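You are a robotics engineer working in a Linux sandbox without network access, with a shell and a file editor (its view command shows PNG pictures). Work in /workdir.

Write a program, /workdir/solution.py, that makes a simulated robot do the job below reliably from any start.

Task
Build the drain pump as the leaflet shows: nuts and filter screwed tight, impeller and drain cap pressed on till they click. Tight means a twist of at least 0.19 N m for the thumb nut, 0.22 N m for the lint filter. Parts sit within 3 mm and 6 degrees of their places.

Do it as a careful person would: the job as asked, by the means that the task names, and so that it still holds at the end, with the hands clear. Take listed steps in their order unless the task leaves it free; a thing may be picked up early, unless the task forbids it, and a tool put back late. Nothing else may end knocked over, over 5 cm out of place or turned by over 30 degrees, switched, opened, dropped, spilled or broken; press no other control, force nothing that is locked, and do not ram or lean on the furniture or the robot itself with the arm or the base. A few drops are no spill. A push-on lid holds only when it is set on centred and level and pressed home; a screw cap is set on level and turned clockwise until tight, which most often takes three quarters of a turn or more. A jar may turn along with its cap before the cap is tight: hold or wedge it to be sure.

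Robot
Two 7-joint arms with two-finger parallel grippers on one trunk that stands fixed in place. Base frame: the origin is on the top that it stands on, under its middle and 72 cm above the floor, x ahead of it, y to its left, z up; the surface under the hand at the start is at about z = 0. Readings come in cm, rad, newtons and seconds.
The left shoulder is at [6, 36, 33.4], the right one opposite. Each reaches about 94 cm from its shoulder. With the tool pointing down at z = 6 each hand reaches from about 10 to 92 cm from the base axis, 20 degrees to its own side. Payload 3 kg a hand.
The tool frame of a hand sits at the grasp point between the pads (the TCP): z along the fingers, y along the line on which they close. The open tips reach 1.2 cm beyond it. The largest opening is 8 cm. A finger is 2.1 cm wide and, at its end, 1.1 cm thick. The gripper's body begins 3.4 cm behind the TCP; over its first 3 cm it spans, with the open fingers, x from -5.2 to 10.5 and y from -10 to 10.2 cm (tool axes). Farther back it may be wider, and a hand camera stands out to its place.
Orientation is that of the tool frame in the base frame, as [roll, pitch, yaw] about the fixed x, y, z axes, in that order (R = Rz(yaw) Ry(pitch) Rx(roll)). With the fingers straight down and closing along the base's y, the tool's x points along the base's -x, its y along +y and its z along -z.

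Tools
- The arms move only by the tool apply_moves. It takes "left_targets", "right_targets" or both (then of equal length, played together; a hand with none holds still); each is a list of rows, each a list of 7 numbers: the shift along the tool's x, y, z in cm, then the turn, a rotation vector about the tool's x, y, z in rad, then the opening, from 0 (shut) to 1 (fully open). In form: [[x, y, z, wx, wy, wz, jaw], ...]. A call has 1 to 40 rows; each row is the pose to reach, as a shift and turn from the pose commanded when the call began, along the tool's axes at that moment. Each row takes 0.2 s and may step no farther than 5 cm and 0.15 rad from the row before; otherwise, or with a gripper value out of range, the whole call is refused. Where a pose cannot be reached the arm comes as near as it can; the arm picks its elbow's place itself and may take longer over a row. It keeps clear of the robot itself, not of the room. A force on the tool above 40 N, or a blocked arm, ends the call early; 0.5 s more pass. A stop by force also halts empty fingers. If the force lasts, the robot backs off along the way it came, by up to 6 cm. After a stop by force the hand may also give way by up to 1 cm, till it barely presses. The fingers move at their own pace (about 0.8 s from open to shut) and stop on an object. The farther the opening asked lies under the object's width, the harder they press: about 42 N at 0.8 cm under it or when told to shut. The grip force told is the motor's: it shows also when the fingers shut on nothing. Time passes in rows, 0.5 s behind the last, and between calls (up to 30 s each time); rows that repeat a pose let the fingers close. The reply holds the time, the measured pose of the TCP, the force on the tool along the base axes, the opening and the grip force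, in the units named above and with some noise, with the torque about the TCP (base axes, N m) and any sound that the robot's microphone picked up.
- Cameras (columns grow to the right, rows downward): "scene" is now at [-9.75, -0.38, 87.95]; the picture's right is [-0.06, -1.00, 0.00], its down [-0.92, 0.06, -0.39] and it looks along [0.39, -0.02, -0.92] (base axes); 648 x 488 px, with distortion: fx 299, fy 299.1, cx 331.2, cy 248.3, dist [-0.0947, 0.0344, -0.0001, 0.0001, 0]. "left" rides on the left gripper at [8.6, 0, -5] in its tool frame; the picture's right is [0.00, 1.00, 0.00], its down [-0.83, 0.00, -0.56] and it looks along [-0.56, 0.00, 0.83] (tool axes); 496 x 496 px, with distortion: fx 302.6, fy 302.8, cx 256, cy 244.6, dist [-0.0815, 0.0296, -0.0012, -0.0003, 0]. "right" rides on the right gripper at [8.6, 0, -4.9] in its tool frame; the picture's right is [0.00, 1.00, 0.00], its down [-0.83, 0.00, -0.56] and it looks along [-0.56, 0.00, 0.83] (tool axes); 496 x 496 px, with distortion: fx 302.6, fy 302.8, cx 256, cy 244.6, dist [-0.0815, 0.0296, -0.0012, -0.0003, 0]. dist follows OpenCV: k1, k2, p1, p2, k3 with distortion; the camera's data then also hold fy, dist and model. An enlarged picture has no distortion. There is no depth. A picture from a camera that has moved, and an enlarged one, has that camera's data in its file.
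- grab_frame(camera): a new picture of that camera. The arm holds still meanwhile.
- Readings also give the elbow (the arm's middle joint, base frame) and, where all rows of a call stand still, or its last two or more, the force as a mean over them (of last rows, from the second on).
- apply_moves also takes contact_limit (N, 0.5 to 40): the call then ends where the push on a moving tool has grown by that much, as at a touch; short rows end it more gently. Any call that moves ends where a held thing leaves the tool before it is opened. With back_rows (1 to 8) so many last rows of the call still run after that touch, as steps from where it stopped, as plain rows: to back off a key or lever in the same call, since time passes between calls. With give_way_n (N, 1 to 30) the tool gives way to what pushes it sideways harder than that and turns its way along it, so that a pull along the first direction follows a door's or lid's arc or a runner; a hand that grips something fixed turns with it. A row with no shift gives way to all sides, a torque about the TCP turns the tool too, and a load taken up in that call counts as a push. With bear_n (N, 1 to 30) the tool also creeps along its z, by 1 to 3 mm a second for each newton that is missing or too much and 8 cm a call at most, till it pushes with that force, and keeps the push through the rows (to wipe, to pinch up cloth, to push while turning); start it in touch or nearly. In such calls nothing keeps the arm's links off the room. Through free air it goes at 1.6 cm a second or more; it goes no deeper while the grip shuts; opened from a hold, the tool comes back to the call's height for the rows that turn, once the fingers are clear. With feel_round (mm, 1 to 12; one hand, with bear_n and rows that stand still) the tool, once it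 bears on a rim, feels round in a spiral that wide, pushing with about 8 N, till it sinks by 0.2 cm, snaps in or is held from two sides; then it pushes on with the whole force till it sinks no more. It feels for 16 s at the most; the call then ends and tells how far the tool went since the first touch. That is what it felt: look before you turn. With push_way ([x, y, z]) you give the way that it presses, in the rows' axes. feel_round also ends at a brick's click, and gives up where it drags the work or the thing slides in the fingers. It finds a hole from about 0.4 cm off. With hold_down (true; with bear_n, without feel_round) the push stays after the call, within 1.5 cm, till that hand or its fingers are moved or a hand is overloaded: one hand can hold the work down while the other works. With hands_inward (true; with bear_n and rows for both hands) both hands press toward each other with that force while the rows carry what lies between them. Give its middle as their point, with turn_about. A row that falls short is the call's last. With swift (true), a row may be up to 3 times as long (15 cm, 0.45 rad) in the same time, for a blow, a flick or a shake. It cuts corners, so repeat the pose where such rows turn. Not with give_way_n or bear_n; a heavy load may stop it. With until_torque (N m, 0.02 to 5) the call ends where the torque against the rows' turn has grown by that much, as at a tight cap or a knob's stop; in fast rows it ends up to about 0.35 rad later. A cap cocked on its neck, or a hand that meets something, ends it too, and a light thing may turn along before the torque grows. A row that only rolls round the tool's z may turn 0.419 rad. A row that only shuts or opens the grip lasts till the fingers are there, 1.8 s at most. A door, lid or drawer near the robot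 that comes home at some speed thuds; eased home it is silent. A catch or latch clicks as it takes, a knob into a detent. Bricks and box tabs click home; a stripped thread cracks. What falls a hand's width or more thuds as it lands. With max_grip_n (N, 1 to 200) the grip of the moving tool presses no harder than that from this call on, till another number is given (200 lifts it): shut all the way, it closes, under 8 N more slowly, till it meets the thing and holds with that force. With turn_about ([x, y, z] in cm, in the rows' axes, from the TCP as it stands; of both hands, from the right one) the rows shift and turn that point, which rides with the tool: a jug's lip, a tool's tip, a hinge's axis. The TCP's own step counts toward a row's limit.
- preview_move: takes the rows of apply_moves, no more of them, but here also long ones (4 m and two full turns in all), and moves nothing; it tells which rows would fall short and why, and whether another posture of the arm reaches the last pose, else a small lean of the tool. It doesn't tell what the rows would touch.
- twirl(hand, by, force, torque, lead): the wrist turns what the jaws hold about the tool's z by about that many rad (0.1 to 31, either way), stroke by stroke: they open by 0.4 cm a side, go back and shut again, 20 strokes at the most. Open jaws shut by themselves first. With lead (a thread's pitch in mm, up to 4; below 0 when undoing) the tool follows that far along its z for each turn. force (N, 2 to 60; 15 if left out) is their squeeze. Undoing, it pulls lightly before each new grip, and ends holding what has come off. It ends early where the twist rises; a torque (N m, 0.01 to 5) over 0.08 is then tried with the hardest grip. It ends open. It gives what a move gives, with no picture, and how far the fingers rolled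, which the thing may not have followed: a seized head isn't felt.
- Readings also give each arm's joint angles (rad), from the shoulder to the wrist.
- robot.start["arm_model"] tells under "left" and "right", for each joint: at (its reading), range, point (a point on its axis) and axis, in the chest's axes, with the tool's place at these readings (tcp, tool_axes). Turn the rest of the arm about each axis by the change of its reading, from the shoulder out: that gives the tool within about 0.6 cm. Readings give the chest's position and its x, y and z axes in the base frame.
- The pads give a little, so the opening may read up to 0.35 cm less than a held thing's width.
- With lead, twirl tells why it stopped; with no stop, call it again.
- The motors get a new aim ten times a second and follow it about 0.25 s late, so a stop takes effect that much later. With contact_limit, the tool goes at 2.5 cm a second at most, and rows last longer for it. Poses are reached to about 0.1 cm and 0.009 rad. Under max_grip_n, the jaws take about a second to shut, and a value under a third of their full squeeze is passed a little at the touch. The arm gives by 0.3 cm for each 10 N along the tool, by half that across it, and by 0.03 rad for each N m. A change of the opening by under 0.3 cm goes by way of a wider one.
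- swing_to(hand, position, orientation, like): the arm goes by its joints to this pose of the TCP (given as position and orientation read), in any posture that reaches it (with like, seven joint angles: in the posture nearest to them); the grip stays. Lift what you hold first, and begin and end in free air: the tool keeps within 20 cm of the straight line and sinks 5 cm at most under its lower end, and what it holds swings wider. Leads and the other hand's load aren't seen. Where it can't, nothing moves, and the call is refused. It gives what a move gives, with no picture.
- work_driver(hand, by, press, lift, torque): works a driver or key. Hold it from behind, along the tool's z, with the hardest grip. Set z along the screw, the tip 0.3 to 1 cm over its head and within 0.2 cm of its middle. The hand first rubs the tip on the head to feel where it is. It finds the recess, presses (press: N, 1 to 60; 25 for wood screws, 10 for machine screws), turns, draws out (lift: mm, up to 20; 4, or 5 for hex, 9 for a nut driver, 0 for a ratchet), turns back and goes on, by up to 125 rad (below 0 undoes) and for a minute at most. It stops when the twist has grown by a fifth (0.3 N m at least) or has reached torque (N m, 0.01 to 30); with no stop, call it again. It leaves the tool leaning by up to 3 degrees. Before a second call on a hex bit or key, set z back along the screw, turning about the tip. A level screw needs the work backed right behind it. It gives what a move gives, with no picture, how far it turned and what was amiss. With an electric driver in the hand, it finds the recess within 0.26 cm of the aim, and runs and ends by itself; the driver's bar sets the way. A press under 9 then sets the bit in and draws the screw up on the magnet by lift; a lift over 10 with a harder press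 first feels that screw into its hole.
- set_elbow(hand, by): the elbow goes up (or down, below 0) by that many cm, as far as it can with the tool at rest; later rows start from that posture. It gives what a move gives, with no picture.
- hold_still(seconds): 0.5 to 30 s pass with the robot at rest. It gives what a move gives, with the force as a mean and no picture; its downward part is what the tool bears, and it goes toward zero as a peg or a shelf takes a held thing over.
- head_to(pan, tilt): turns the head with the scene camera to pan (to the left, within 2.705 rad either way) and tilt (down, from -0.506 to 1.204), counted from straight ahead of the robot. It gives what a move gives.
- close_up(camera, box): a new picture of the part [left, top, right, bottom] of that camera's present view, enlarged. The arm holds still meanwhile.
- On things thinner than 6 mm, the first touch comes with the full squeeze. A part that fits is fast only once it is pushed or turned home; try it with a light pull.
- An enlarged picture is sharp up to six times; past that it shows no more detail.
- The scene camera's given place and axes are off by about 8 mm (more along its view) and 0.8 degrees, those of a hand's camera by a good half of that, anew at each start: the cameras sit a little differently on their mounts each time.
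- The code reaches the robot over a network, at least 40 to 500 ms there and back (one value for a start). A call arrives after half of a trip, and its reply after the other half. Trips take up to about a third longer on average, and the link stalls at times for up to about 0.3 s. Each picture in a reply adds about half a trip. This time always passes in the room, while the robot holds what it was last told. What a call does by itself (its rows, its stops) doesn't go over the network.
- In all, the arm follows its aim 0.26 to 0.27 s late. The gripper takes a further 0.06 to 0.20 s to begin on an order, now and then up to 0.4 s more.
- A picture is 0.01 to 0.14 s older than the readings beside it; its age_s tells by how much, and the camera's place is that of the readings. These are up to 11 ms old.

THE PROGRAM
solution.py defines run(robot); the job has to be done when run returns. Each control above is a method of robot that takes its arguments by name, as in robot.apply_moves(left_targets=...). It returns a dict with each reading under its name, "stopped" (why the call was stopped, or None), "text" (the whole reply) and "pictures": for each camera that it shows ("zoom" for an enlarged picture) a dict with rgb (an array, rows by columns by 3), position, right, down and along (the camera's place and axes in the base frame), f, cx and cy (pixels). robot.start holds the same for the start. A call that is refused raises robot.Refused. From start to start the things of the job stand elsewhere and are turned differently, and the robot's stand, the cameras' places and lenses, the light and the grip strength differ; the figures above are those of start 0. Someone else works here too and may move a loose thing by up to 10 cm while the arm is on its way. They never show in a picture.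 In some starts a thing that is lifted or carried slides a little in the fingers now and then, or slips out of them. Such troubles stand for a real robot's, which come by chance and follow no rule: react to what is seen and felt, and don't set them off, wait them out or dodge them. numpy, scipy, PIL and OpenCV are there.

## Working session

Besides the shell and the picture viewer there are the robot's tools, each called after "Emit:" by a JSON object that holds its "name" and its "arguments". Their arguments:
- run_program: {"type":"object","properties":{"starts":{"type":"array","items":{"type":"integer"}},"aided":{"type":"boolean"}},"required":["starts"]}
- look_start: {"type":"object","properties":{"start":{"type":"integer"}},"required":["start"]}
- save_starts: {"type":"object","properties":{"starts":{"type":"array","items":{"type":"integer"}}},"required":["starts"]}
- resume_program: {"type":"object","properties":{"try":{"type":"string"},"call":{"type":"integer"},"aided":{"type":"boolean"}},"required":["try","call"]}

Start 0 reads:
clock: 0.0
left_position: [55.5, 7.42, 36.8]
left_orientation: [3.141, 0.0, 3.141]
left_force: [0.1, 0.4, 0.6]
left_moment: [0.03, 0.01, 0.0]
left_finger_gap: 8.0
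left_grip_force: 0.1
left_joint angles: [0.394, 0.047, 0.131, 1.918, -0.007, 1.178, 0.529]
left_elbow: [14.48, 31.32, 64.87]
right_position: [47.16, -35.96, 37.02]
right_orientation: [-3.14, -0.002, 3.142]
right_force: [-0.9, 0.4, 0.5]
right_moment: [0.04, 0.02, 0.03]
right_finger_gap: 7.99
right_grip_force: 0.0
right_joint angles: [0.012, -0.443, -0.009, 2.424, -0.007, 1.162, 0.005]
right_elbow: [-0.09, -36.32, 65.51]
chest position: [-0.0, 0.0, 33.42]
chest axes: [[1.0, 0.0, 0.0], [0.0, 1.0, 0.0], [0.0, 0.0, 1.0]]
head pan, tilt: [-0.061, 1.166]
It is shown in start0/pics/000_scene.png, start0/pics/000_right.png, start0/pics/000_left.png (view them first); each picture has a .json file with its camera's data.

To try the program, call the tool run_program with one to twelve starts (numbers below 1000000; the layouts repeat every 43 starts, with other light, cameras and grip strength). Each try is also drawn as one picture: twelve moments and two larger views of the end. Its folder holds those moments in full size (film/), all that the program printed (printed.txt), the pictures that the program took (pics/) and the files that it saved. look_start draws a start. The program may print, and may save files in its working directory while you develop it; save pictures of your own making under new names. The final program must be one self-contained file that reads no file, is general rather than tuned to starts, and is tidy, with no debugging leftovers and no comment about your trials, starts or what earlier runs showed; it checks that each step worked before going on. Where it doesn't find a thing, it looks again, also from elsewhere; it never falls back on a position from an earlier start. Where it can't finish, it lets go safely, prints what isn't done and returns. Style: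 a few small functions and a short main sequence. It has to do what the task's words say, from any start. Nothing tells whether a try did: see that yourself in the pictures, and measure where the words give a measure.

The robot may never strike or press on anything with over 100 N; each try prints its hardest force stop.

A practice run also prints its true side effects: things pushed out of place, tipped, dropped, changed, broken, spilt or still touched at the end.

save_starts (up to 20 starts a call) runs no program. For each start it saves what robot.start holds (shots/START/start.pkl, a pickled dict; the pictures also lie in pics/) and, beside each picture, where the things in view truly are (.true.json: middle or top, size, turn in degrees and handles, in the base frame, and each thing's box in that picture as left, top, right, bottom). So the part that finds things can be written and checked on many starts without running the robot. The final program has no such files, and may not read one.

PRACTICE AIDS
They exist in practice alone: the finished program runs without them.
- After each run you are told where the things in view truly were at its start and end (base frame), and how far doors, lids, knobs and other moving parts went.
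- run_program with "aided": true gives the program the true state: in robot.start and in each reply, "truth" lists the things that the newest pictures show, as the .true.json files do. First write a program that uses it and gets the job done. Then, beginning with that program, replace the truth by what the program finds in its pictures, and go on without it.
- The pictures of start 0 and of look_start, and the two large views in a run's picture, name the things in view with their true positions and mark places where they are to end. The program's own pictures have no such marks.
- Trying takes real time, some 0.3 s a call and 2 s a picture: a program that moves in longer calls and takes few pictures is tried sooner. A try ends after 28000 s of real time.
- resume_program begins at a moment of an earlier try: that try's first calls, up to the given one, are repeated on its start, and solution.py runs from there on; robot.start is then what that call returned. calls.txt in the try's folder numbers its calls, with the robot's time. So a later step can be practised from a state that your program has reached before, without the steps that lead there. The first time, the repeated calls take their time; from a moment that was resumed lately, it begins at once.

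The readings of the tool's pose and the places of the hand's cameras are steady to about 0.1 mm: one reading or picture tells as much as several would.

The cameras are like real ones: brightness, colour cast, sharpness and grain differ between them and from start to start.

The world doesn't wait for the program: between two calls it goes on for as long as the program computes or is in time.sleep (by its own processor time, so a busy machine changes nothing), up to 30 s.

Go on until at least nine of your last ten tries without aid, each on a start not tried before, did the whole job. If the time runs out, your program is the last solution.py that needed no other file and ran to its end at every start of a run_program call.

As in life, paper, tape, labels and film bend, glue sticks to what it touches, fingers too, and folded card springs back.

```bash
cd /workdir; ls -laR . | head -50; cat start0/pics/*.json; nproc; python3 -V; free -g
```

```text
.:
total 16
drwxr-xr-x  4 agent agent 4096 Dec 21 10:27 .
drwxr-xr-x 22 root  root  4096 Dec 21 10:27 ..
drwxr-xr-x  2 agent agent 4096 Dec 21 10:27 pics
drwxr-xr-x  3 agent agent 4096 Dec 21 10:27 start0

./pics:
total 8
drwxr-xr-x 2 agent agent 4096 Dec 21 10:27 .
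drwxr-xr-x 4 agent agent 4096 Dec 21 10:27 ..

./start0:
total 12
drwxr-xr-x 3 agent agent 4096 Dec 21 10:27 .
drwxr-xr-x 4 agent agent 4096 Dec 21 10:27 ..
drwxr-xr-x 2 agent agent 4096 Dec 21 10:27 pics

./start0/pics:
total 980
drwxr-xr-x 2 agent agent   4096 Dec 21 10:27 .
drwxr-xr-x 3 agent agent   4096 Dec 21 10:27 ..
-rw-r--r-- 1 agent agent    272 Jan  1  1970 000_left.json
-rw-r--r-- 1 agent agent 299826 Jan  1  1970 000_left.png
-rw-r--r-- 1 agent agent    273 Jan  1  1970 000_right.json
-rw-r--r-- 1 agent agent 281542 Jan  1  1970 000_right.png
-rw-r--r-- 1 agent agent    274 Jan  1  1970 000_scene.json
-rw-r--r-- 1 agent agent 397272 Jan  1  1970 000_scene.png
{"position": [46.9, 7.51, 41.88], "right": [0.0022, 1.0, -0.0006], "down": [0.8272, -0.0014, 0.5619], "along": [0.5619, -0.0017, -0.8272], "f": 302.6, "cx": 256.0, "cy": 244.6, "fy": 302.8, "dist": [-0.0815, 0.0296, -0.0012, -0.0003, 0], "model": "radial", "age_s": 0.049}{"position": [38.59, -35.99, 42.0], "right": [0.0016, 1.0, -0.0029], "down": [0.8277, 0.0003, 0.5612], "along": [0.5612, -0.0033, -0.8277], "f": 302.6, "cx": 256.0, "cy": 244.6, "fy": 302.8, "dist": [-0.0815, 0.0296, -0.0012, -0.0003, 0], "model": "radial", "age_s": 0.029}{"position": [-9.75, -0.38, 87.95], "right": [-0.0617, -0.9981, 0.0], "down": [-0.9172, 0.0567, -0.3944], "along": [0.3936, -0.0243, -0.919], "f": 299.0, "cx": 331.2, "cy": 248.3, "fy": 299.1, "dist": [-0.0947, 0.0344, -0.0001, 0.0001, 0], "model": "radial", "age_s": 0.025}2
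Python 3.13.15
               total        used        free      shared  buff/cache   available
Mem:               3           0           3           0           0           3
Swap:              0           0           0
```

View /workdir/start0/pics/000_scene.png

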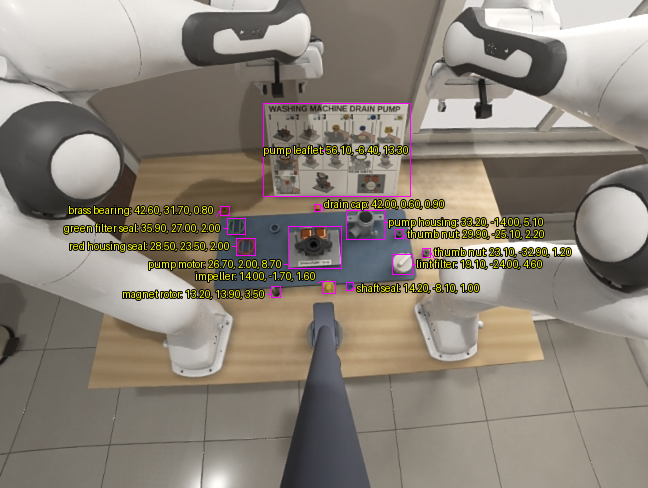

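View /workdir/start0/pics/000_right.png

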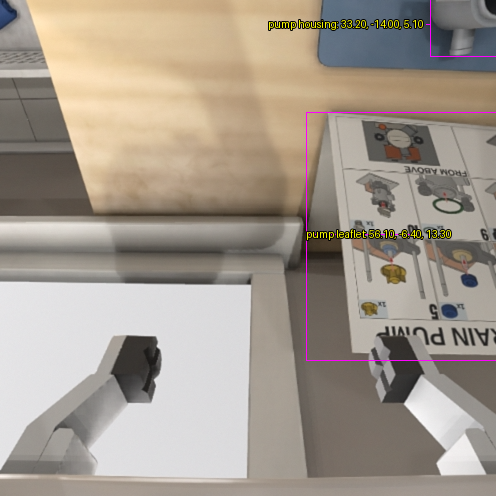

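View /workdir/start0/pics/000_left.png

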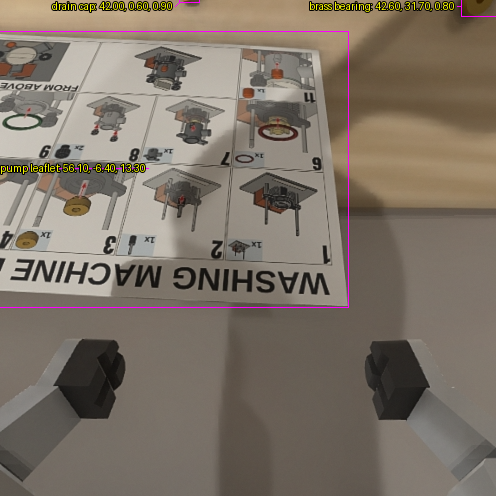

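Emit:
{"name": "save_starts", "arguments": {"starts": [0,1,2,3,4,5,6,7,8,9,10,11,12,13,14,15,16,17,18,19]}}

```text
shots/0: start.pkl, pics/000_scene.true.json, pics/000_right.true.json, pics/000_left.true.json
shots/1: start.pkl, pics/000_scene.true.json, pics/000_right.true.json, pics/000_left.true.json
shots/2: start.pkl, pics/000_scene.true.json, pics/000_right.true.json, pics/000_left.true.json
shots/3: start.pkl, pics/000_scene.true.json, pics/000_right.true.json, pics/000_left.true.json
shots/4: start.pkl, pics/000_scene.true.json, pics/000_right.true.json, pics/000_left.true.json
shots/5: start.pkl, pics/000_scene.true.json, pics/000_right.true.json, pics/000_left.true.json
shots/6: start.pkl, pics/000_scene.true.json, pics/000_right.true.json, pics/000_left.true.json
shots/7: start.pkl, pics/000_scene.true.json, pics/000_right.true.json, pics/000_left.true.json
shots/8: start.pkl, pics/000_scene.true.json, pics/000_right.true.json, pics/000_left.true.json
shots/9: start.pkl, pics/000_scene.true.json, pics/000_right.true.json, pics/000_left.true.json
shots/10: start.pkl, pics/000_scene.true.json, pics/000_right.true.json, pics/000_left.true.json
shots/11: start.pkl, pics/000_scene.true.json, pics/000_right.true.json, pics/000_left.true.json
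shots/12: start.pkl, pics/000_scene.true.json, pics/000_right.true.json, pics/000_left.true.json
shots/13: start.pkl, pics/000_scene.true.json, pics/000_right.true.json, pics/000_left.true.json
shots/14: start.pkl, pics/000_scene.true.json, pics/000_right.true.json, pics/000_left.true.json
shots/15: start.pkl, pics/000_scene.true.json, pics/000_right.true.json, pics/000_left.true.json
shots/16: start.pkl, pics/000_scene.true.json, pics/000_right.true.json, pics/000_left.true.json
shots/17: start.pkl, pics/000_scene.true.json, pics/000_right.true.json, pics/000_left.true.json
shots/18: start.pkl, pics/000_scene.true.json, pics/000_right.true.json, pics/000_left.true.json
shots/19: start.pkl, pics/000_scene.true.json, pics/000_right.true.json, pics/000_left.true.json
```

Emit:
{"name": "look_start", "arguments": {"start": 1}}

```text
clock: 0.0
left_position: [47.36, 29.66, 30.38]
left_orientation: [3.141, 0.0, -3.141]
left_force: [0.1, -0.6, 1.4]
left_moment: [-0.02, -0.05, 0.0]
left_finger_gap: 8.01
left_grip_force: 0.0
left_joint angles: [-0.098, -0.368, 0.241, 2.525, 0.103, 0.976, 0.07]
left_elbow: [2.62, 33.68, 65.94]
right_position: [48.81, -19.7, 29.78]
right_orientation: [-3.141, 0.0, 3.141]
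right_force: [-0.6, 0.2, 0.3]
right_moment: [-0.02, 0.0, 0.02]
right_finger_gap: 7.99
right_grip_force: 0.0
right_joint angles: [0.23, -0.229, 0.129, 2.417, 0.037, 0.951, 0.335]
right_elbow: [6.38, -34.49, 66.07]
chest position: [0.01, -0.01, 33.41]
chest axes: [[1.0, 0.0, 0.0], [0.0, 1.0, 0.0], [0.0, 0.0, 1.0]]
head pan, tilt: [0.072, 1.115]
pictures: runs/002_start1/pics/000_scene.png, runs/002_start1/pics/000_right.png, runs/002_start1/pics/000_left.png
```

```bash
cd /workdir; cat shots/0/pics/000_scene.true.json; echo; cat shots/1/pics/000_scene.true.json; echo; python3 -c "
import pickle
d=pickle.load(open('shots/0/start.pkl','rb'))
for k,v in d.items():
    if k=='pictures':
        for c,p in v.items(): print(c,{a:(b if a!='rgb' else b.shape) for a,b in p.items()})
    else: print(k,repr(v))
"; pip list 2>/dev/null
```

```text
{"time_s": 0.0, "things": [{"name": "magnet rotor", "centre": [13.2, 13.9, 3.5], "size": [2.0, 2.0, 7.0], "yaw": 20.0, "tilt": 0, "foot_top_z": [0.0, 7.0], "box": [271, 286, 280, 297]}, {"name": "brass bearing", "centre": [42.6, 31.7, 0.8], "size": [2.8, 2.8, 1.6], "yaw": -57.0, "tilt": 0, "foot_top_z": [0.0, 1.6], "box": [220, 206, 229, 215]}, {"name": "shaft seal", "centre": [14.2, -8.1, 1.0], "size": [2.2, 2.2, 0.9], "yaw": -148.0, "tilt": 36, "foot_top_z": [-0.2, 2.2], "box": [346, 282, 353, 290]}, {"name": "red housing seal", "centre": [28.5, 23.5, 2.0], "size": [5.8, 5.8, 0.4], "yaw": -90.0, "tilt": 0, "foot_top_z": [1.8, 2.2], "box": [236, 238, 255, 255]}, {"name": "pump housing", "centre": [33.2, -14.0, 5.1], "size": [11.2, 10.2, 8.1], "yaw": -90.0, "tilt": 0, "foot_top_z": [1.0, 9.1], "box": [346, 210, 384, 239]}, {"name": "green filter seal", "centre": [35.9, 27.0, 2.0], "size": [5.8, 5.8, 0.4], "yaw": -90.0, "tilt": 0, "foot_top_z":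 [1.8, 2.2], "box": [227, 218, 245, 234]}, {"name": "thumb nut", "centre": [29.9, -25.1, 2.2], "size": [2.5, 2.5, 2.4], "yaw": -75.0, "tilt": 0, "foot_top_z": [1.0, 3.4], "box": [395, 229, 403, 238]}, {"name": "thumb nut", "centre": [23.1, -32.9, 1.2], "size": [2.5, 2.5, 2.4], "yaw": -40.0, "tilt": 0, "foot_top_z": [0.0, 2.4], "box": [422, 248, 430, 257]}, {"name": "impeller", "centre": [14.0, -1.7, 1.6], "size": [3.8, 3.8, 1.9], "yaw": -77.0, "tilt": 23, "foot_top_z": [-0.2, 3.4], "box": [322, 281, 335, 293]}, {"name": "lint filter", "centre": [19.1, -24.0, 4.6], "size": [5.8, 5.8, 7.2], "yaw": -49.0, "tilt": 0, "foot_top_z": [1.0, 8.2], "box": [392, 254, 412, 274]}, {"name": "drain cap", "centre": [42.0, 0.6, 0.9], "size": [1.8, 1.8, 2.0], "yaw": 94.0, "tilt": 90, "foot_top_z": [-0.2, 1.9], "box": [314, 204, 320, 211]}, {"name": "pump leaflet", "centre": [56.1, -6.4, 13.3], "size": [42.0, 19.3, 26.5], "yaw": -93.0, "tilt": 0, "foot_top_z": [0.0, 26.5], "box": [263, 103, 410, 196]}, {"name": "pump motor", "centre": [26.7, 2.0, 8.7], "size": [16.0, 12.0, 15.3], "yaw": -90.0, "tilt": 0, "foot_top_z": [1.0, 16.3], "box": [288, 226, 341, 268]}]}
{"time_s": 0.0, "things": [{"name": "magnet rotor", "centre": [27.8, -6.4, 4.5], "size": [2.0, 2.0, 7.0], "yaw": -141.0, "tilt": 0, "foot_top_z": [1.0, 8.0], "box": [351, 253, 358, 264]}, {"name": "brass bearing", "centre": [18.4, 6.1, 0.8], "size": [2.8, 2.8, 1.6], "yaw": -108.0, "tilt": 0, "foot_top_z": [0.0, 1.6], "box": [312, 281, 321, 290]}, {"name": "shaft seal", "centre": [18.9, 23.9, 0.5], "size": [2.2, 2.2, 0.9], "yaw": -71.0, "tilt": 0, "foot_top_z": [0.0, 0.9], "box": [261, 278, 268, 285]}, {"name": "red housing seal", "centre": [33.5, 33.5, 2.0], "size": [5.8, 5.8, 0.4], "yaw": -90.0, "tilt": 0, "foot_top_z": [1.8, 2.2],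 "box": [237, 233, 253, 247]}, {"name": "pump housing", "centre": [38.2, -4.0, 5.1], "size": [11.2, 10.2, 8.1], "yaw": -90.0, "tilt": 0, "foot_top_z": [1.0, 9.1], "box": [333, 218, 365, 244]}, {"name": "green filter seal", "centre": [40.9, 37.0, 2.0], "size": [5.8, 5.8, 0.4], "yaw": -90.0, "tilt": 0, "foot_top_z": [1.8, 2.2], "box": [232, 215, 248, 229]}, {"name": "thumb nut", "centre": [30.0, 0.1, 2.2], "size": [2.5, 2.5, 2.4], "yaw": 71.0, "tilt": 0, "foot_top_z": [1.0, 3.4], "box": [332, 249, 340, 257]}, {"name": "thumb nut", "centre": [19.1, -1.6, 1.2], "size": [2.5, 2.5, 2.4], "yaw": 121.0, "tilt": 0, "foot_top_z": [0.0, 2.4], "box": [336, 280, 343, 288]}, {"name": "impeller", "centre": [21.7, 11.6, 2.0], "size": [3.8, 3.8, 1.9], "yaw": 5.0, "tilt": 0, "foot_top_z": [1.0, 2.9], "box": [295, 269, 307, 281]}, {"name": "lint filter", "centre": [38.8, -17.1, 4.6], "size": [5.8, 5.8, 7.2], "yaw": -19.0, "tilt": 0, "foot_top_z": [1.0, 8.2], "box": [378, 221, 394, 241]}, {"name": "drain cap", "centre": [26.9, -21.5, 1.0], "size": [1.8, 1.8, 2.0], "yaw": -135.0, "tilt": 0, "foot_top_z": [0.0, 2.0], "box": [393, 264, 399, 270]}, {"name": "pump leaflet", "centre": [60.7, 2.1, 13.3], "size": [42.0, 19.3, 26.5], "yaw": -90.0, "tilt": 0, "foot_top_z": [0.0, 26.5], "box": [274, 123, 396, 210]}, {"name": "pump motor", "centre": [31.7, 12.0, 8.7], "size": [16.0, 12.0, 15.3], "yaw": -90.0, "tilt": 0, "foot_top_z": [1.0, 16.3], "box": [279, 229, 326, 265]}, {"name": "blue work board", "centre": [32.5, 12.0, 1.0], "size": [62.0, 25.0, 2.0], "yaw": -90.0, "tilt": 0, "foot_top_z": [0.0, 2.0], "box": [216, 214, 390, 286]}]}
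stopped None
text 'clock: 0.0\nleft_position: [55.5, 7.42, 36.8]\nleft_orientation: [3.141, 0.0, 3.141]\nleft_force: [0.1, 0.4, 0.6]\nleft_moment: [0.03, 0.01, 0.0]\nleft_finger_gap: 8.0\nleft_grip_force: 0.1\nleft_joint angles: [0.394, 0.047, 0.131, 1.918, -0.007, 1.178, 0.529]\nleft_elbow: [14.48, 31.32, 64.87]\nright_position: [47.16, -35.96, 37.02]\nright_orientation: [-3.14, -0.002, 3.142]\nright_force: [-0.9, 0.4, 0.5]\nright_moment: [0.04, 0.02, 0.03]\nright_finger_gap: 7.99\nright_grip_force: 0.0\nright_joint angles: [0.012, -0.443, -0.009, 2.424, -0.007, 1.162, 0.005]\nright_elbow: [-0.09, -36.32, 65.51]\nchest position: [-0.0, 0.0, 33.42]\nchest axes: [[1.0, 0.0, 0.0], [0.0, 1.0, 0.0], [0.0, 0.0, 1.0]]\nhead pan, tilt: [-0.061, 1.166]'
clock 0.0
left_position [55.5, 7.42, 36.8]
left_orientation [3.141, 0.0, 3.141]
left_force [0.1, 0.4, 0.6]
left_moment [0.03, 0.01, 0.0]
left_finger_gap 8.0
left_grip_force 0.1
left_joint angles [0.394, 0.047, 0.131, 1.918, -0.007, 1.178, 0.529]
left_elbow [14.48, 31.32, 64.87]
right_position [47.16, -35.96, 37.02]
right_orientation [-3.14, -0.002, 3.142]
right_force [-0.9, 0.4, 0.5]
right_moment [0.04, 0.02, 0.03]
right_finger_gap 7.99
right_grip_force 0.0
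right_joint angles [0.012, -0.443, -0.009, 2.424, -0.007, 1.162, 0.005]
right_elbow [-0.09, -36.32, 65.51]
chest position [-0.0, 0.0, 33.42]
chest axes [[1.0, 0.0, 0.0], [0.0, 1.0, 0.0], [0.0, 0.0, 1.0]]
head pan, tilt [-0.061, 1.166]
scene {'position': array([-9.75, -0.38, 87.95]), 'right': array([-0.0617, -0.9981,  0.    ]), 'down': array([-0.9172,  0.0567, -0.3944]), 'along': array([ 0.3936, -0.0243, -0.919 ]), 'f': 299.0, 'cx': 331.2, 'cy': 248.3, 'fy': 299.1, 'dist': array([-0.0947,  0.0344, -0.0001,  0.0001,  0.    ]), 'model': 'radial', 'age_s': 0.025, 'rgb': (488, 648, 3)}
right {'position': array([ 38.59, -35.99,  42.  ]), 'right': array([ 0.0016,  1.    , -0.0029]), 'down': array([8.277e-01, 3.000e-04, 5.612e-01]), 'along': array([ 0.5612, -0.0033, -0.8277]), 'f': 302.6, 'cx': 256.0, 'cy': 244.6, 'fy': 302.8, 'dist': array([-0.0815,  0.0296, -0.0012, -0.0003,  0.    ]), 'model': 'radial', 'age_s': 0.029, 'rgb': (496, 496, 3)}
left {'position': array([46.9 ,  7.51, 41.88]), 'right': array([ 2.2e-03,  1.0e+00, -6.0e-04]), 'down': array([ 0.8272, -0.0014,  0.5619]), 'along': array([ 0.5619, -0.0017, -0.8272]), 'f': 302.6, 'cx': 256.0, 'cy': 244.6, 'fy': 302.8, 'dist': array([-0.0815,  0.0296, -0.0012, -0.0003,  0.    ]), 'model': 'radial', 'age_s': 0.049, 'rgb': (496, 496, 3)}
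arm_model {'left': {'at': [0.39479, 0.04712, 0.13125, 1.91724, -0.00663, 1.17757, 0.52849], 'range': [[-2.86234, 2.86234], [-1.72788, 1.72788], [-2.86234, 2.86234], [0.10472, 3.03687], [-2.86234, 2.86234], [-0.57596, 3.12414], [-3.64774, 2.07694]], 'point': [[6.0, 36.0, 0.0], [6.0, 36.0, 0.0], [7.37, 35.43, 31.57], [14.5, 31.29, 31.18], [47.89, 11.86, 24.09], [47.89, 11.86, 24.09], [55.49, 7.42, 13.39]], 'axis': [[0.0, 0.0, -1.0], [0.3847, 0.9231, 0.0], [-0.0435, 0.0181, -0.9989], [0.502, 0.8648, -0.0062], [-0.7977, 0.4658, 0.3831], [0.5043, 0.8636, 0.0], [0.0, 0.0, 1.0]], 'slides': [False, False, False, False, False, False, False], 'tcp': [55.49, 7.42, 3.39], 'tool_axes': [[-1.0, 0.0001, 0.0], [0.0001, 1.0, 0.0], [0.0, 0.0, -1.0]]}, 'right': {'at': [0.01204, -0.44401, -0.0089, 2.42513, -0.00681, 1.16152, 0.00611], 'range': [[-2.86234, 2.86234], [-1.72788, 1.72788], [-2.86234, 2.86234], [0.10472, 3.03687], [-2.86234, 2.86234], [-0.57596, 3.12414], [-3.64774, 2.07694]], 'point': [[6.0, -36.0, 0.0], [6.0, -36.0, 0.0], [-7.57, -36.16, 28.54], [-0.12, -36.15, 32.08], [38.38, -35.96, 24.33], [38.38, -35.96, 24.33], [47.17, -35.93, 13.62]], 'axis': [[0.0, 0.0, 1.0], [-0.012, 0.9999, 0.0], [-0.4295, -0.0052, 0.903], [-0.004, 1.0, 0.0038], [0.917, 0.0052, -0.3988], [-0.0067, 1.0, -0.0024], [-0.001, -0.0024, -1.0]], 'slides': [False, False, False, False, False, False, False], 'tcp': [47.16, -35.95, 3.62], 'tool_axes': [[-1.0, -0.0007, 0.001], [-0.0007, 1.0, -0.0024], [-0.001, -0.0024, -1.0]]}}
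```

View /workdir/runs/002_start1/pics/000_scene.png

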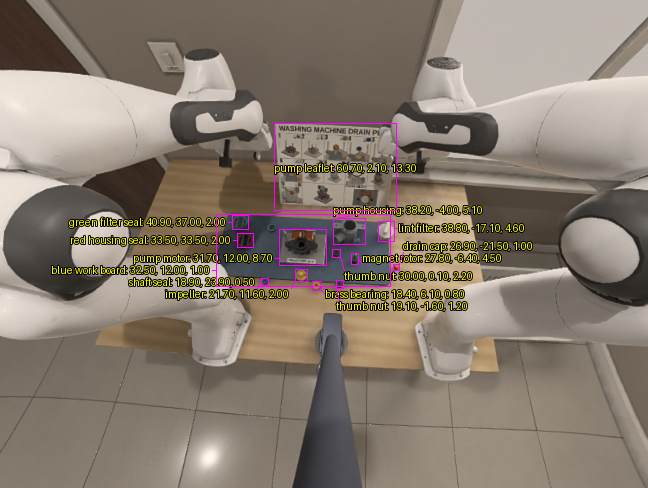

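```bash
cd /workdir; cat > solution.py <<'E'
import numpy as np
from PIL import Image
def run(robot):
    def z(n,cam,box):
        r=robot.close_up(camera=cam,box=box)
        p=r['pictures']['zoom']
        print(n,{k:(v if k!='rgb' else v.shape) for k,v in p.items()}, r['clock'])
        Image.fromarray(p['rgb']).save(n+'.png')
    print(robot.start.get('truth'))
    z('leaf','scene',[260,98,415,200])
    z('leafa','scene',[260,108,340,160])
    z('leafb','scene',[335,108,415,160])
    z('leafc','scene',[260,145,340,200])
    z('leafd','scene',[335,145,415,200])
    z('b1','scene',[210,200,320,300])
    z('b2','scene',[280,200,390,300])
    z('b3','scene',[330,200,440,300])
    print(dir(robot))
E
python3 - <<'E'
import json,glob
for s in range(20):
    T={}
    for c in ['scene','left','right']:
        for t in json.load(open(f'/workdir/shots/{s}/pics/000_{c}.true.json'))['things']:
            T[(t['name'],tuple(t['centre']))]=t
    print('---',s)
    for k,t in sorted(T.items()):
        print('  ',t['name'],t['centre'],t['yaw'],t['tilt'],t['foot_top_z'])
E
```

```text
--- 0
   brass bearing [42.6, 31.7, 0.8] -57.0 0 [0.0, 1.6]
   drain cap [42.0, 0.6, 0.9] 94.0 90 [-0.2, 1.9]
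   green filter seal [35.9, 27.0, 2.0] -90.0 0 [1.8, 2.2]
   impeller [14.0, -1.7, 1.6] -77.0 23 [-0.2, 3.4]
   lint filter [19.1, -24.0, 4.6] -49.0 0 [1.0, 8.2]
   magnet rotor [13.2, 13.9, 3.5] 20.0 0 [0.0, 7.0]
   pump housing [33.2, -14.0, 5.1] -90.0 0 [1.0, 9.1]
   pump leaflet [56.1, -6.4, 13.3] -93.0 0 [0.0, 26.5]
   pump motor [26.7, 2.0, 8.7] -90.0 0 [1.0, 16.3]
   red housing seal [28.5, 23.5, 2.0] -90.0 0 [1.8, 2.2]
   shaft seal [14.2, -8.1, 1.0] -148.0 36 [-0.2, 2.2]
   thumb nut [23.1, -32.9, 1.2] -40.0 0 [0.0, 2.4]
   thumb nut [29.9, -25.1, 2.2] -75.0 0 [1.0, 3.4]
--- 1
   blue work board [32.5, 12.0, 1.0] -90.0 0 [0.0, 2.0]
   brass bearing [18.4, 6.1, 0.8] -108.0 0 [0.0, 1.6]
   drain cap [26.9, -21.5, 1.0] -135.0 0 [0.0, 2.0]
   green filter seal [40.9, 37.0, 2.0] -90.0 0 [1.8, 2.2]
   impeller [21.7, 11.6, 2.0] 5.0 0 [1.0, 2.9]
   lint filter [38.8, -17.1, 4.6] -19.0 0 [1.0, 8.2]
   magnet rotor [27.8, -6.4, 4.5] -141.0 0 [1.0, 8.0]
   pump housing [38.2, -4.0, 5.1] -90.0 0 [1.0, 9.1]
   pump leaflet [60.7, 2.1, 13.3] -90.0 0 [0.0, 26.5]
   pump motor [31.7, 12.0, 8.7] -90.0 0 [1.0, 16.3]
   red housing seal [33.5, 33.5, 2.0] -90.0 0 [1.8, 2.2]
   shaft seal [18.9, 23.9, 0.5] -71.0 0 [0.0, 0.9]
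   thumb nut [19.1, -1.6, 1.2] 121.0 0 [0.0, 2.4]
   thumb nut [30.0, 0.1, 2.2] 71.0 0 [1.0, 3.4]
--- 2
   blue work board [32.5, 7.0, 1.0] -90.0 0 [0.0, 2.0]
   brass bearing [43.2, 22.3, 1.8] -47.0 0 [1.0, 2.6]
   drain cap [41.8, 8.8, 2.0] -41.0 0 [1.0, 3.0]
   green filter seal [40.9, 32.0, 2.0] -90.0 0 [1.8, 2.2]
   impeller [41.2, 40.7, 1.0] 64.0 0 [0.0, 1.9]
   lint filter [25.6, -27.9, 3.6] -162.0 0 [0.0, 7.2]
   magnet rotor [20.4, 14.3, 4.5] 113.0 0 [1.0, 8.0]
   pump housing [24.6, -12.4, 5.1] -108.0 0 [1.0, 9.1]
   pump leaflet [60.3, 1.1, 13.3] -92.0 0 [0.0, 26.5]
   pump motor [31.7, 7.0, 8.7] -90.0 0 [1.0, 16.3]
   red housing seal [33.5, 28.5, 2.0] -90.0 0 [1.8, 2.2]
   shaft seal [36.8, 21.8, 1.5] 82.0 0 [1.0, 1.9]
   thumb nut [25.8, 24.4, 2.2] 92.0 0 [1.0, 3.4]
   thumb nut [36.6, -19.0, 2.2] -179.0 0 [1.0, 3.4]
--- 3
   blue work board [32.5, 2.0, 1.0] -90.0 0 [0.0, 2.0]
   brass bearing [27.4, 13.2, 1.8] -174.0 0 [1.0, 2.6]
   drain cap [15.6, -4.3, 1.0] -169.0 0 [0.0, 2.0]
   green filter seal [40.9, 27.0, 2.0] -90.0 0 [1.8, 2.2]
   impeller [17.2, 14.6, 1.0] -148.0 0 [0.0, 1.9]
   lint filter [28.6, -34.2, 2.8] -13.0 75 [-1.2, 6.8]
   magnet rotor [41.1, -6.0, 4.5] 34.0 0 [1.0, 8.0]
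   pump housing [40.9, -18.5, 5.1] -94.0 0 [1.0, 9.1]
   pump leaflet [58.2, -11.7, 13.3] -90.0 0 [0.0, 26.5]
   pump motor [31.7, 2.0, 8.7] -90.0 0 [1.0, 16.3]
   red housing seal [33.5, 23.5, 2.0] -90.0 0 [1.8, 2.2]
   shaft seal [40.8, 8.1, 1.5] 94.0 0 [1.0, 1.9]
   thumb nut [18.0, -16.1, 1.2] 120.0 0 [0.0, 2.4]
   thumb nut [31.2, -12.9, 2.2] -40.0 0 [1.0, 3.4]
--- 4
   brass bearing [18.9, -9.4, 1.2] 164.0 37 [-0.5, 2.8]
   drain cap [27.3, -19.8, 2.0] -3.0 0 [1.0, 3.0]
   green filter seal [40.9, 22.0, 2.0] -90.0 0 [1.8, 2.2]
   impeller [19.0, 17.3, 1.6] 64.0 23 [-0.3, 3.5]
   lint filter [27.2, -38.6, 3.6] -46.0 0 [0.0, 7.2]
   magnet rotor [43.7, -10.9, 4.5] -11.0 0 [1.0, 8.0]
   pump housing [37.0, -25.6, 5.1] 1.0 0 [1.0, 9.1]
   pump leaflet [56.9, -2.9, 13.3] -90.0 0 [0.0, 26.5]
   pump motor [31.7, -3.0, 8.7] -90.0 0 [1.0, 16.3]
   red housing seal [33.5, 18.5, 2.0] -90.0 0 [1.8, 2.2]
   shaft seal [33.1, 33.5, 0.5] -79.0 0 [0.0, 0.9]
   thumb nut [17.4, -16.1, 1.2] -134.0 0 [0.0, 2.4]
   thumb nut [18.4, 8.0, 1.2] -80.0 0 [0.0, 2.4]
--- 5
   blue work board [32.5, 2.0, 1.0] -90.0 0 [0.0, 2.0]
   brass bearing [28.7, 31.4, 1.8] 169.0 0 [1.0, 2.6]
   drain cap [23.2, -27.0, 2.0] -153.0 0 [1.0, 3.0]
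   green filter seal [40.9, 27.0, 2.0] -90.0 0 [1.8, 2.2]
   impeller [21.8, 25.4, 2.0] 88.0 0 [1.0, 2.9]
   lint filter [43.1, -26.3, 4.6] -112.0 0 [1.0, 8.2]
   magnet rotor [22.8, 30.3, 4.5] 61.0 0 [1.0, 8.0]
   pump housing [38.3, -14.0, 5.1] -90.0 0 [1.0, 9.1]
   pump leaflet [61.3, -1.9, 13.3] -90.0 0 [0.0, 26.5]
   pump motor [31.7, 2.0, 8.7] -90.0 0 [1.0, 16.3]
   red housing seal [33.5, 23.5, 2.0] -90.0 0 [1.8, 2.2]
   shaft seal [22.7, -3.3, 1.5] 80.0 0 [1.0, 1.9]
   thumb nut [17.6, -16.7, 1.2] 16.0 0 [0.0, 2.4]
   thumb nut [44.3, 11.3, 2.2] -108.0 0 [1.0, 3.4]
--- 6
   blue work board [32.5, -3.0, 1.0] -90.0 0 [0.0, 2.0]
   brass bearing [14.7, 5.6, 0.8] 163.0 0 [0.0, 1.6]
   drain cap [40.7, -32.4, 2.0] 75.0 0 [1.0, 3.0]
   green filter seal [40.9, 22.0, 2.0] -90.0 0 [1.8, 2.2]
   impeller [30.5, 27.2, 2.0] 85.0 0 [1.0, 2.9]
   lint filter [24.1, -36.0, 3.6] -127.0 0 [0.0, 7.2]
   magnet rotor [48.5, 27.3, 3.5] -105.0 0 [0.0, 7.0]
   pump housing [38.2, -19.0, 5.1] -90.0 0 [1.0, 9.1]
   pump leaflet [59.3, 0.6, 13.3] -89.0 0 [0.0, 26.5]
   pump motor [31.7, -3.0, 8.7] -90.0 0 [1.0, 16.3]
   red housing seal [33.5, 18.5, 2.0] -90.0 0 [1.8, 2.2]
   shaft seal [23.2, 8.5, 1.5] -112.0 0 [1.0, 1.9]
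   thumb nut [34.3, 10.3, 2.2] -19.0 0 [1.0, 3.4]
   thumb nut [43.6, -3.2, 2.2] 53.0 0 [1.0, 3.4]
--- 7
   blue work board [27.5, -3.0, 1.0] -90.0 0 [0.0, 2.0]
   brass bearing [16.3, 10.0, 1.8] 73.0 0 [1.0, 2.6]
   drain cap [35.3, -9.1, 2.0] 23.0 0 [1.0, 3.0]
   green filter seal [35.9, 22.0, 2.0] -90.0 0 [1.8, 2.2]
   impeller [19.9, 20.6, 2.0] -170.0 0 [1.0, 2.9]
   lint filter [21.4, -36.8, 3.6] -70.0 0 [0.0, 7.2]
   magnet rotor [15.4, -15.1, 4.5] 58.0 0 [1.0, 8.0]
   pump housing [31.3, -23.4, 5.1] -115.0 0 [1.0, 9.1]
   pump leaflet [55.7, -0.2, 13.3] -93.0 0 [0.0, 26.5]
   pump motor [26.7, -3.0, 8.7] -90.0 0 [1.0, 16.3]
   red housing seal [28.5, 18.5, 2.0] -90.0 0 [1.8, 2.2]
   shaft seal [16.9, -0.9, 1.5] 173.0 0 [1.0, 1.9]
   thumb nut [13.1, 2.8, 1.2] 88.0 0 [0.0, 2.4]
   thumb nut [28.8, -37.1, 1.2] -28.0 0 [0.0, 2.4]
--- 8
   blue work board [32.5, -3.0, 1.0] -90.0 0 [0.0, 2.0]
   brass bearing [20.5, 3.1, 1.8] -63.0 0 [1.0, 2.6]
   drain cap [43.4, -20.3, 2.0] 5.0 0 [1.0, 3.0]
   green filter seal [40.9, 22.0, 2.0] -90.0 0 [1.8, 2.2]
   impeller [15.9, 15.2, 1.0] 175.0 0 [0.0, 1.9]
   lint filter [49.1, -36.5, 2.8] 21.0 75 [-2.1, 7.7]
   magnet rotor [44.8, 10.7, 4.5] -105.0 0 [1.0, 8.0]
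   pump housing [32.4, -21.9, 5.1] -88.0 0 [1.0, 9.1]
   pump leaflet [60.3, -4.8, 13.3] -90.0 0 [0.0, 26.5]
   pump motor [31.7, -3.0, 8.7] -90.0 0 [1.0, 16.3]
   red housing seal [33.5, 18.5, 2.0] -90.0 0 [1.8, 2.2]
   shaft seal [49.8, 22.4, 0.5] 23.0 0 [0.0, 0.9]
   thumb nut [21.6, -13.3, 2.2] -179.0 0 [1.0, 3.4]
   thumb nut [43.1, -5.3, 2.2] -141.0 0 [1.0, 3.4]
--- 9
   brass bearing [44.5, -12.0, 1.8] -62.0 0 [1.0, 2.6]
   drain cap [24.9, -25.7, 2.0] -165.0 0 [1.0, 3.0]
   green filter seal [40.9, 17.0, 2.0] -90.0 0 [1.8, 2.2]
   impeller [49.5, 17.2, 1.0] -110.0 0 [0.0, 1.9]
   lint filter [24.7, -38.3, 4.6] 145.0 0 [1.0, 8.2]
   magnet rotor [46.0, 24.4, 3.5] -64.0 0 [0.0, 7.0]
   pump housing [38.2, -24.0, 5.1] -90.0 0 [1.0, 9.1]
   pump leaflet [57.5, -8.0, 13.3] -90.0 0 [0.0, 26.5]
   red housing seal [33.5, 13.5, 2.0] -90.0 0 [1.8, 2.2]
   shaft seal [15.9, 11.5, 0.5] 28.0 0 [0.0, 0.9]
   thumb nut [12.7, -17.3, 1.3] 17.0 90 [-0.3, 2.8]
   thumb nut [15.4, -14.3, 1.2] -44.0 0 [0.0, 2.4]
--- 10
   blue work board [32.5, -18.0, 1.0] -90.0 0 [0.0, 2.0]
   brass bearing [44.2, -2.9, 1.8] -81.0 0 [1.0, 2.6]
   drain cap [40.3, -50.4, 1.0] 51.0 0 [0.0, 2.0]
   green filter seal [40.9, 7.0, 2.0] -90.0 0 [1.8, 2.2]
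   impeller [17.8, -2.6, 1.0] -180.0 0 [0.0, 1.9]
   magnet rotor [43.2, 16.5, 3.5] -95.0 0 [0.0, 7.0]
   pump housing [38.0, -36.8, 5.1] 86.0 0 [1.0, 9.1]
   pump leaflet [59.3, -24.5, 13.3] -88.0 0 [0.0, 26.5]
   pump motor [31.7, -18.0, 8.7] -90.0 0 [1.0, 16.3]
   red housing seal [33.5, 3.5, 2.0] -90.0 0 [1.8, 2.2]
   shaft seal [34.9, -3.6, 1.5] -171.0 0 [1.0, 1.9]
   thumb nut [19.1, -28.8, 1.2] 130.0 0 [0.0, 2.4]
--- 11
   blue work board [32.5, 2.0, 1.0] -90.0 0 [0.0, 2.0]
   brass bearing [25.7, 30.5, 1.8] -154.0 0 [1.0, 2.6]
   drain cap [17.0, -2.7, 1.0] 62.0 0 [0.0, 2.0]
   green filter seal [40.9, 27.0, 2.0] -90.0 0 [1.8, 2.2]
   impeller [15.0, 17.2, 1.0] 124.0 0 [0.0, 1.9]
   lint filter [27.6, -32.8, 3.6] -5.0 0 [0.0, 7.2]
   magnet rotor [43.9, 15.1, 4.5] -26.0 0 [1.0, 8.0]
   pump housing [36.3, -18.6, 5.1] 152.0 0 [1.0, 9.1]
   pump leaflet [60.7, -0.9, 13.3] -86.0 0 [0.0, 26.5]
   pump motor [31.7, 2.0, 8.7] -90.0 0 [1.0, 16.3]
   red housing seal [33.5, 23.5, 2.0] -90.0 0 [1.8, 2.2]
   shaft seal [39.2, 17.6, 1.5] 52.0 0 [1.0, 1.9]
   thumb nut [20.5, -24.4, 2.2] 98.0 0 [1.0, 3.4]
   thumb nut [44.6, -3.9, 2.2] -64.0 0 [1.0, 3.4]
--- 12
   blue work board [32.5, 12.0, 1.0] -90.0 0 [0.0, 2.0]
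   brass bearing [18.4, 32.4, 1.4] 87.0 90 [-0.4, 3.1]
   drain cap [15.8, -11.1, 1.0] 3.0 0 [0.0, 2.0]
   green filter seal [40.9, 37.0, 2.0] -90.0 0 [1.8, 2.2]
   impeller [27.9, 41.1, 2.0] 63.0 0 [1.0, 2.9]
   lint filter [39.7, -17.7, 4.6] 78.0 0 [1.0, 8.2]
   magnet rotor [18.2, 8.9, 3.5] -33.0 0 [0.0, 7.0]
   pump housing [37.8, -5.5, 5.1] 139.0 0 [1.0, 9.1]
   pump leaflet [60.4, 6.3, 13.3] -93.0 0 [0.0, 26.5]
   pump motor [31.7, 12.0, 8.7] -90.0 0 [1.0, 16.3]
   red housing seal [33.5, 33.5, 2.0] -90.0 0 [1.8, 2.2]
   shaft seal [54.5, 35.3, 0.5] -102.0 0 [0.0, 0.9]
   thumb nut [18.8, 14.8, 1.2] -5.0 0 [0.0, 2.4]
   thumb nut [25.5, -6.5, 2.2] 46.0 0 [1.0, 3.4]
--- 13
   brass bearing [33.0, 34.1, 1.0] 70.0 12 [-0.2, 2.1]
   drain cap [15.6, -21.7, 1.0] 69.0 0 [0.0, 2.0]
   green filter seal [40.9, 27.0, 2.0] -90.0 0 [1.8, 2.2]
   impeller [27.5, -10.8, 2.0] 134.0 0 [1.0, 2.9]
   lint filter [15.1, 3.7, 2.8] 100.0 75 [-1.4, 7.0]
   magnet rotor [17.0, 23.3, 3.5] 74.0 0 [0.0, 7.0]
   pump housing [38.2, -14.0, 5.1] -90.0 0 [1.0, 9.1]
   pump leaflet [60.8, -7.2, 13.3] -90.0 0 [0.0, 26.5]
   pump motor [31.7, 2.0, 8.7] -90.0 0 [1.0, 16.3]
   red housing seal [33.5, 23.5, 2.0] -90.0 0 [1.8, 2.2]
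   shaft seal [16.4, -16.0, 0.5] -50.0 0 [0.0, 0.9]
   thumb nut [17.8, 16.6, 1.2] -44.0 0 [0.0, 2.4]
   thumb nut [19.1, -6.0, 1.2] 47.0 0 [0.0, 2.4]
--- 14
   blue work board [32.5, 2.0, 1.0] -90.0 0 [0.0, 2.0]
   brass bearing [18.4, -1.5, 0.8] 79.0 0 [0.0, 1.6]
   drain cap [43.3, -26.0, 2.0] -90.0 0 [1.0, 3.0]
   green filter seal [40.9, 27.0, 2.0] -90.0 0 [1.8, 2.2]
   impeller [21.9, 15.8, 2.0] -166.0 0 [1.0, 2.9]
   lint filter [20.7, -31.7, 3.6] 140.0 0 [0.0, 7.2]
   magnet rotor [28.4, 30.7, 4.5] -47.0 0 [1.0, 8.0]
   pump housing [38.2, -14.0, 5.1] -90.0 0 [1.0, 9.1]
   pump leaflet [61.3, -4.4, 13.3] -90.0 0 [0.0, 26.5]
   pump motor [31.7, 2.0, 8.7] -90.0 0 [1.0, 16.3]
   red housing seal [33.5, 23.5, 2.0] -90.0 0 [1.8, 2.2]
   shaft seal [45.5, 2.4, 1.1] 28.0 51 [-0.2, 2.5]
   thumb nut [20.1, 7.4, 2.2] 100.0 0 [1.0, 3.4]
   thumb nut [37.8, -24.6, 2.2] -57.0 0 [1.0, 3.4]
--- 15
   blue work board [32.5, 2.0, 1.0] -90.0 0 [0.0, 2.0]
   brass bearing [43.2, -1.8, 1.8] -40.0 0 [1.0, 2.6]
   drain cap [43.5, -9.3, 2.0] -139.0 0 [1.0, 3.0]
   green filter seal [40.9, 27.0, 2.0] -90.0 0 [1.8, 2.2]
   impeller [43.0, 9.4, 2.0] -8.0 0 [1.0, 2.9]
   lint filter [15.2, -8.5, 3.6] 126.0 0 [0.0, 7.2]
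   magnet rotor [43.8, 17.7, 4.5] -155.0 0 [1.0, 8.0]
   pump housing [33.8, -16.3, 5.1] -174.0 0 [1.0, 9.1]
   pump leaflet [57.8, 1.0, 13.3] -94.0 0 [0.0, 26.5]
   pump motor [31.7, 2.0, 8.7] -90.0 0 [1.0, 16.3]
   red housing seal [33.5, 23.5, 2.0] -90.0 0 [1.8, 2.2]
   shaft seal [26.4, 31.7, 1.5] -160.0 0 [1.0, 1.9]
   thumb nut [26.5, -30.2, 1.2] 0.0 0 [0.0, 2.4]
   thumb nut [43.6, -19.2, 2.2] 91.0 0 [1.0, 3.4]
--- 16
   blue work board [32.5, 12.0, 1.0] -90.0 0 [0.0, 2.0]
   brass bearing [15.3, 25.5, 0.8] 109.0 0 [0.0, 1.6]
   drain cap [41.1, -14.1, 2.0] -75.0 0 [1.0, 3.0]
   green filter seal [40.9, 37.0, 2.0] -90.0 0 [1.8, 2.2]
   impeller [21.3, 12.6, 2.0] -37.0 0 [1.0, 2.9]
   lint filter [28.3, -9.8, 4.6] 10.0 0 [1.0, 8.2]
   magnet rotor [23.0, 18.9, 4.5] 114.0 0 [1.0, 8.0]
   pump housing [38.2, -4.0, 5.1] -90.0 0 [1.0, 9.1]
   pump leaflet [60.3, 20.1, 13.3] -92.0 0 [0.0, 26.5]
   pump motor [31.7, 12.0, 8.7] -90.0 0 [1.0, 16.3]
   red housing seal [33.5, 33.5, 2.0] -90.0 0 [1.8, 2.2]
   shaft seal [30.0, -1.3, 1.5] 174.0 0 [1.0, 1.9]
   thumb nut [16.4, 6.4, 1.2] 13.0 0 [0.0, 2.4]
   thumb nut [44.3, 9.6, 2.2] -22.0 0 [1.0, 3.4]
--- 17
   blue work board [32.5, 2.0, 1.0] -90.0 0 [0.0, 2.0]
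   brass bearing [22.3, 12.8, 1.8] 137.0 0 [1.0, 2.6]
   drain cap [44.6, -4.7, 2.0] -115.0 0 [1.0, 3.0]
   green filter seal [40.9, 27.0, 2.0] -90.0 0 [1.8, 2.2]
   impeller [41.4, 19.6, 2.0] -178.0 0 [1.0, 2.9]
   lint filter [36.7, -25.5, 4.6] -115.0 0 [1.0, 8.2]
   magnet rotor [48.0, 31.5, 3.5] -177.0 0 [0.0, 7.0]
   pump housing [38.3, -14.0, 5.1] -90.0 0 [1.0, 9.1]
   pump leaflet [59.3, -4.4, 13.3] -88.0 0 [0.0, 26.5]
   pump motor [31.7, 2.0, 8.7] -90.0 0 [1.0, 16.3]
   red housing seal [33.5, 23.5, 2.0] -90.0 0 [1.8, 2.2]
   shaft seal [13.8, -15.8, 0.5] 160.0 0 [0.0, 0.9]
   thumb nut [13.4, -12.6, 1.3] 60.0 90 [0.0, 2.5]
   thumb nut [15.2, -7.1, 1.2] -87.0 0 [0.0, 2.4]
--- 18
   blue work board [32.5, 2.0, 1.0] -90.0 0 [0.0, 2.0]
   brass bearing [41.3, -7.0, 1.8] -111.0 0 [1.0, 2.6]
   drain cap [42.0, 5.4, 2.0] -108.0 0 [1.0, 3.0]
   green filter seal [40.9, 27.0, 2.0] -90.0 0 [1.8, 2.2]
   impeller [18.2, 6.0, 1.5] 93.0 17 [0.0, 2.9]
   lint filter [16.7, -10.5, 3.6] 85.0 0 [0.0, 7.2]
   magnet rotor [16.8, 11.8, 3.5] 125.0 0 [0.0, 7.0]
   pump housing [31.2, -20.9, 5.1] -102.0 0 [1.0, 9.1]
   pump leaflet [58.1, 2.4, 13.3] -87.0 0 [0.0, 26.5]
   pump motor [31.7, 2.0, 8.7] -90.0 0 [1.0, 16.3]
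   red housing seal [33.5, 23.5, 2.0] -90.0 0 [1.8, 2.2]
   shaft seal [20.6, -0.3, 1.5] -166.0 0 [1.0, 1.9]
   thumb nut [17.0, -17.9, 1.2] 66.0 0 [0.0, 2.4]
   thumb nut [21.0, 10.9, 2.2] -88.0 0 [1.0, 3.4]
--- 19
   brass bearing [45.1, 44.2, 1.0] 104.0 12 [-0.2, 2.1]
   drain cap [16.1, -0.6, 1.0] 134.0 180 [0.0, 2.0]
   green filter seal [40.9, 37.0, 2.0] -90.0 0 [1.8, 2.2]
   impeller [25.7, 24.3, 2.0] 113.0 0 [1.0, 2.9]
   lint filter [39.3, -23.6, 2.8] 175.0 75 [-2.1, 7.7]
   magnet rotor [15.3, 18.3, 3.5] 161.0 0 [0.0, 7.0]
   pump housing [35.8, -7.5, 5.1] 103.0 0 [1.0, 9.1]
   pump leaflet [61.6, 17.0, 13.3] -90.0 0 [0.0, 26.5]
   red housing seal [33.5, 33.5, 2.0] -90.0 0 [1.8, 2.2]
   shaft seal [23.0, 15.8, 1.5] 103.0 0 [1.0, 1.9]
   thumb nut [14.5, -16.5, 1.2] 13.0 180 [0.0, 2.4]
   thumb nut [17.9, 6.3, 1.2] -45.0 0 [0.0, 2.4]
```

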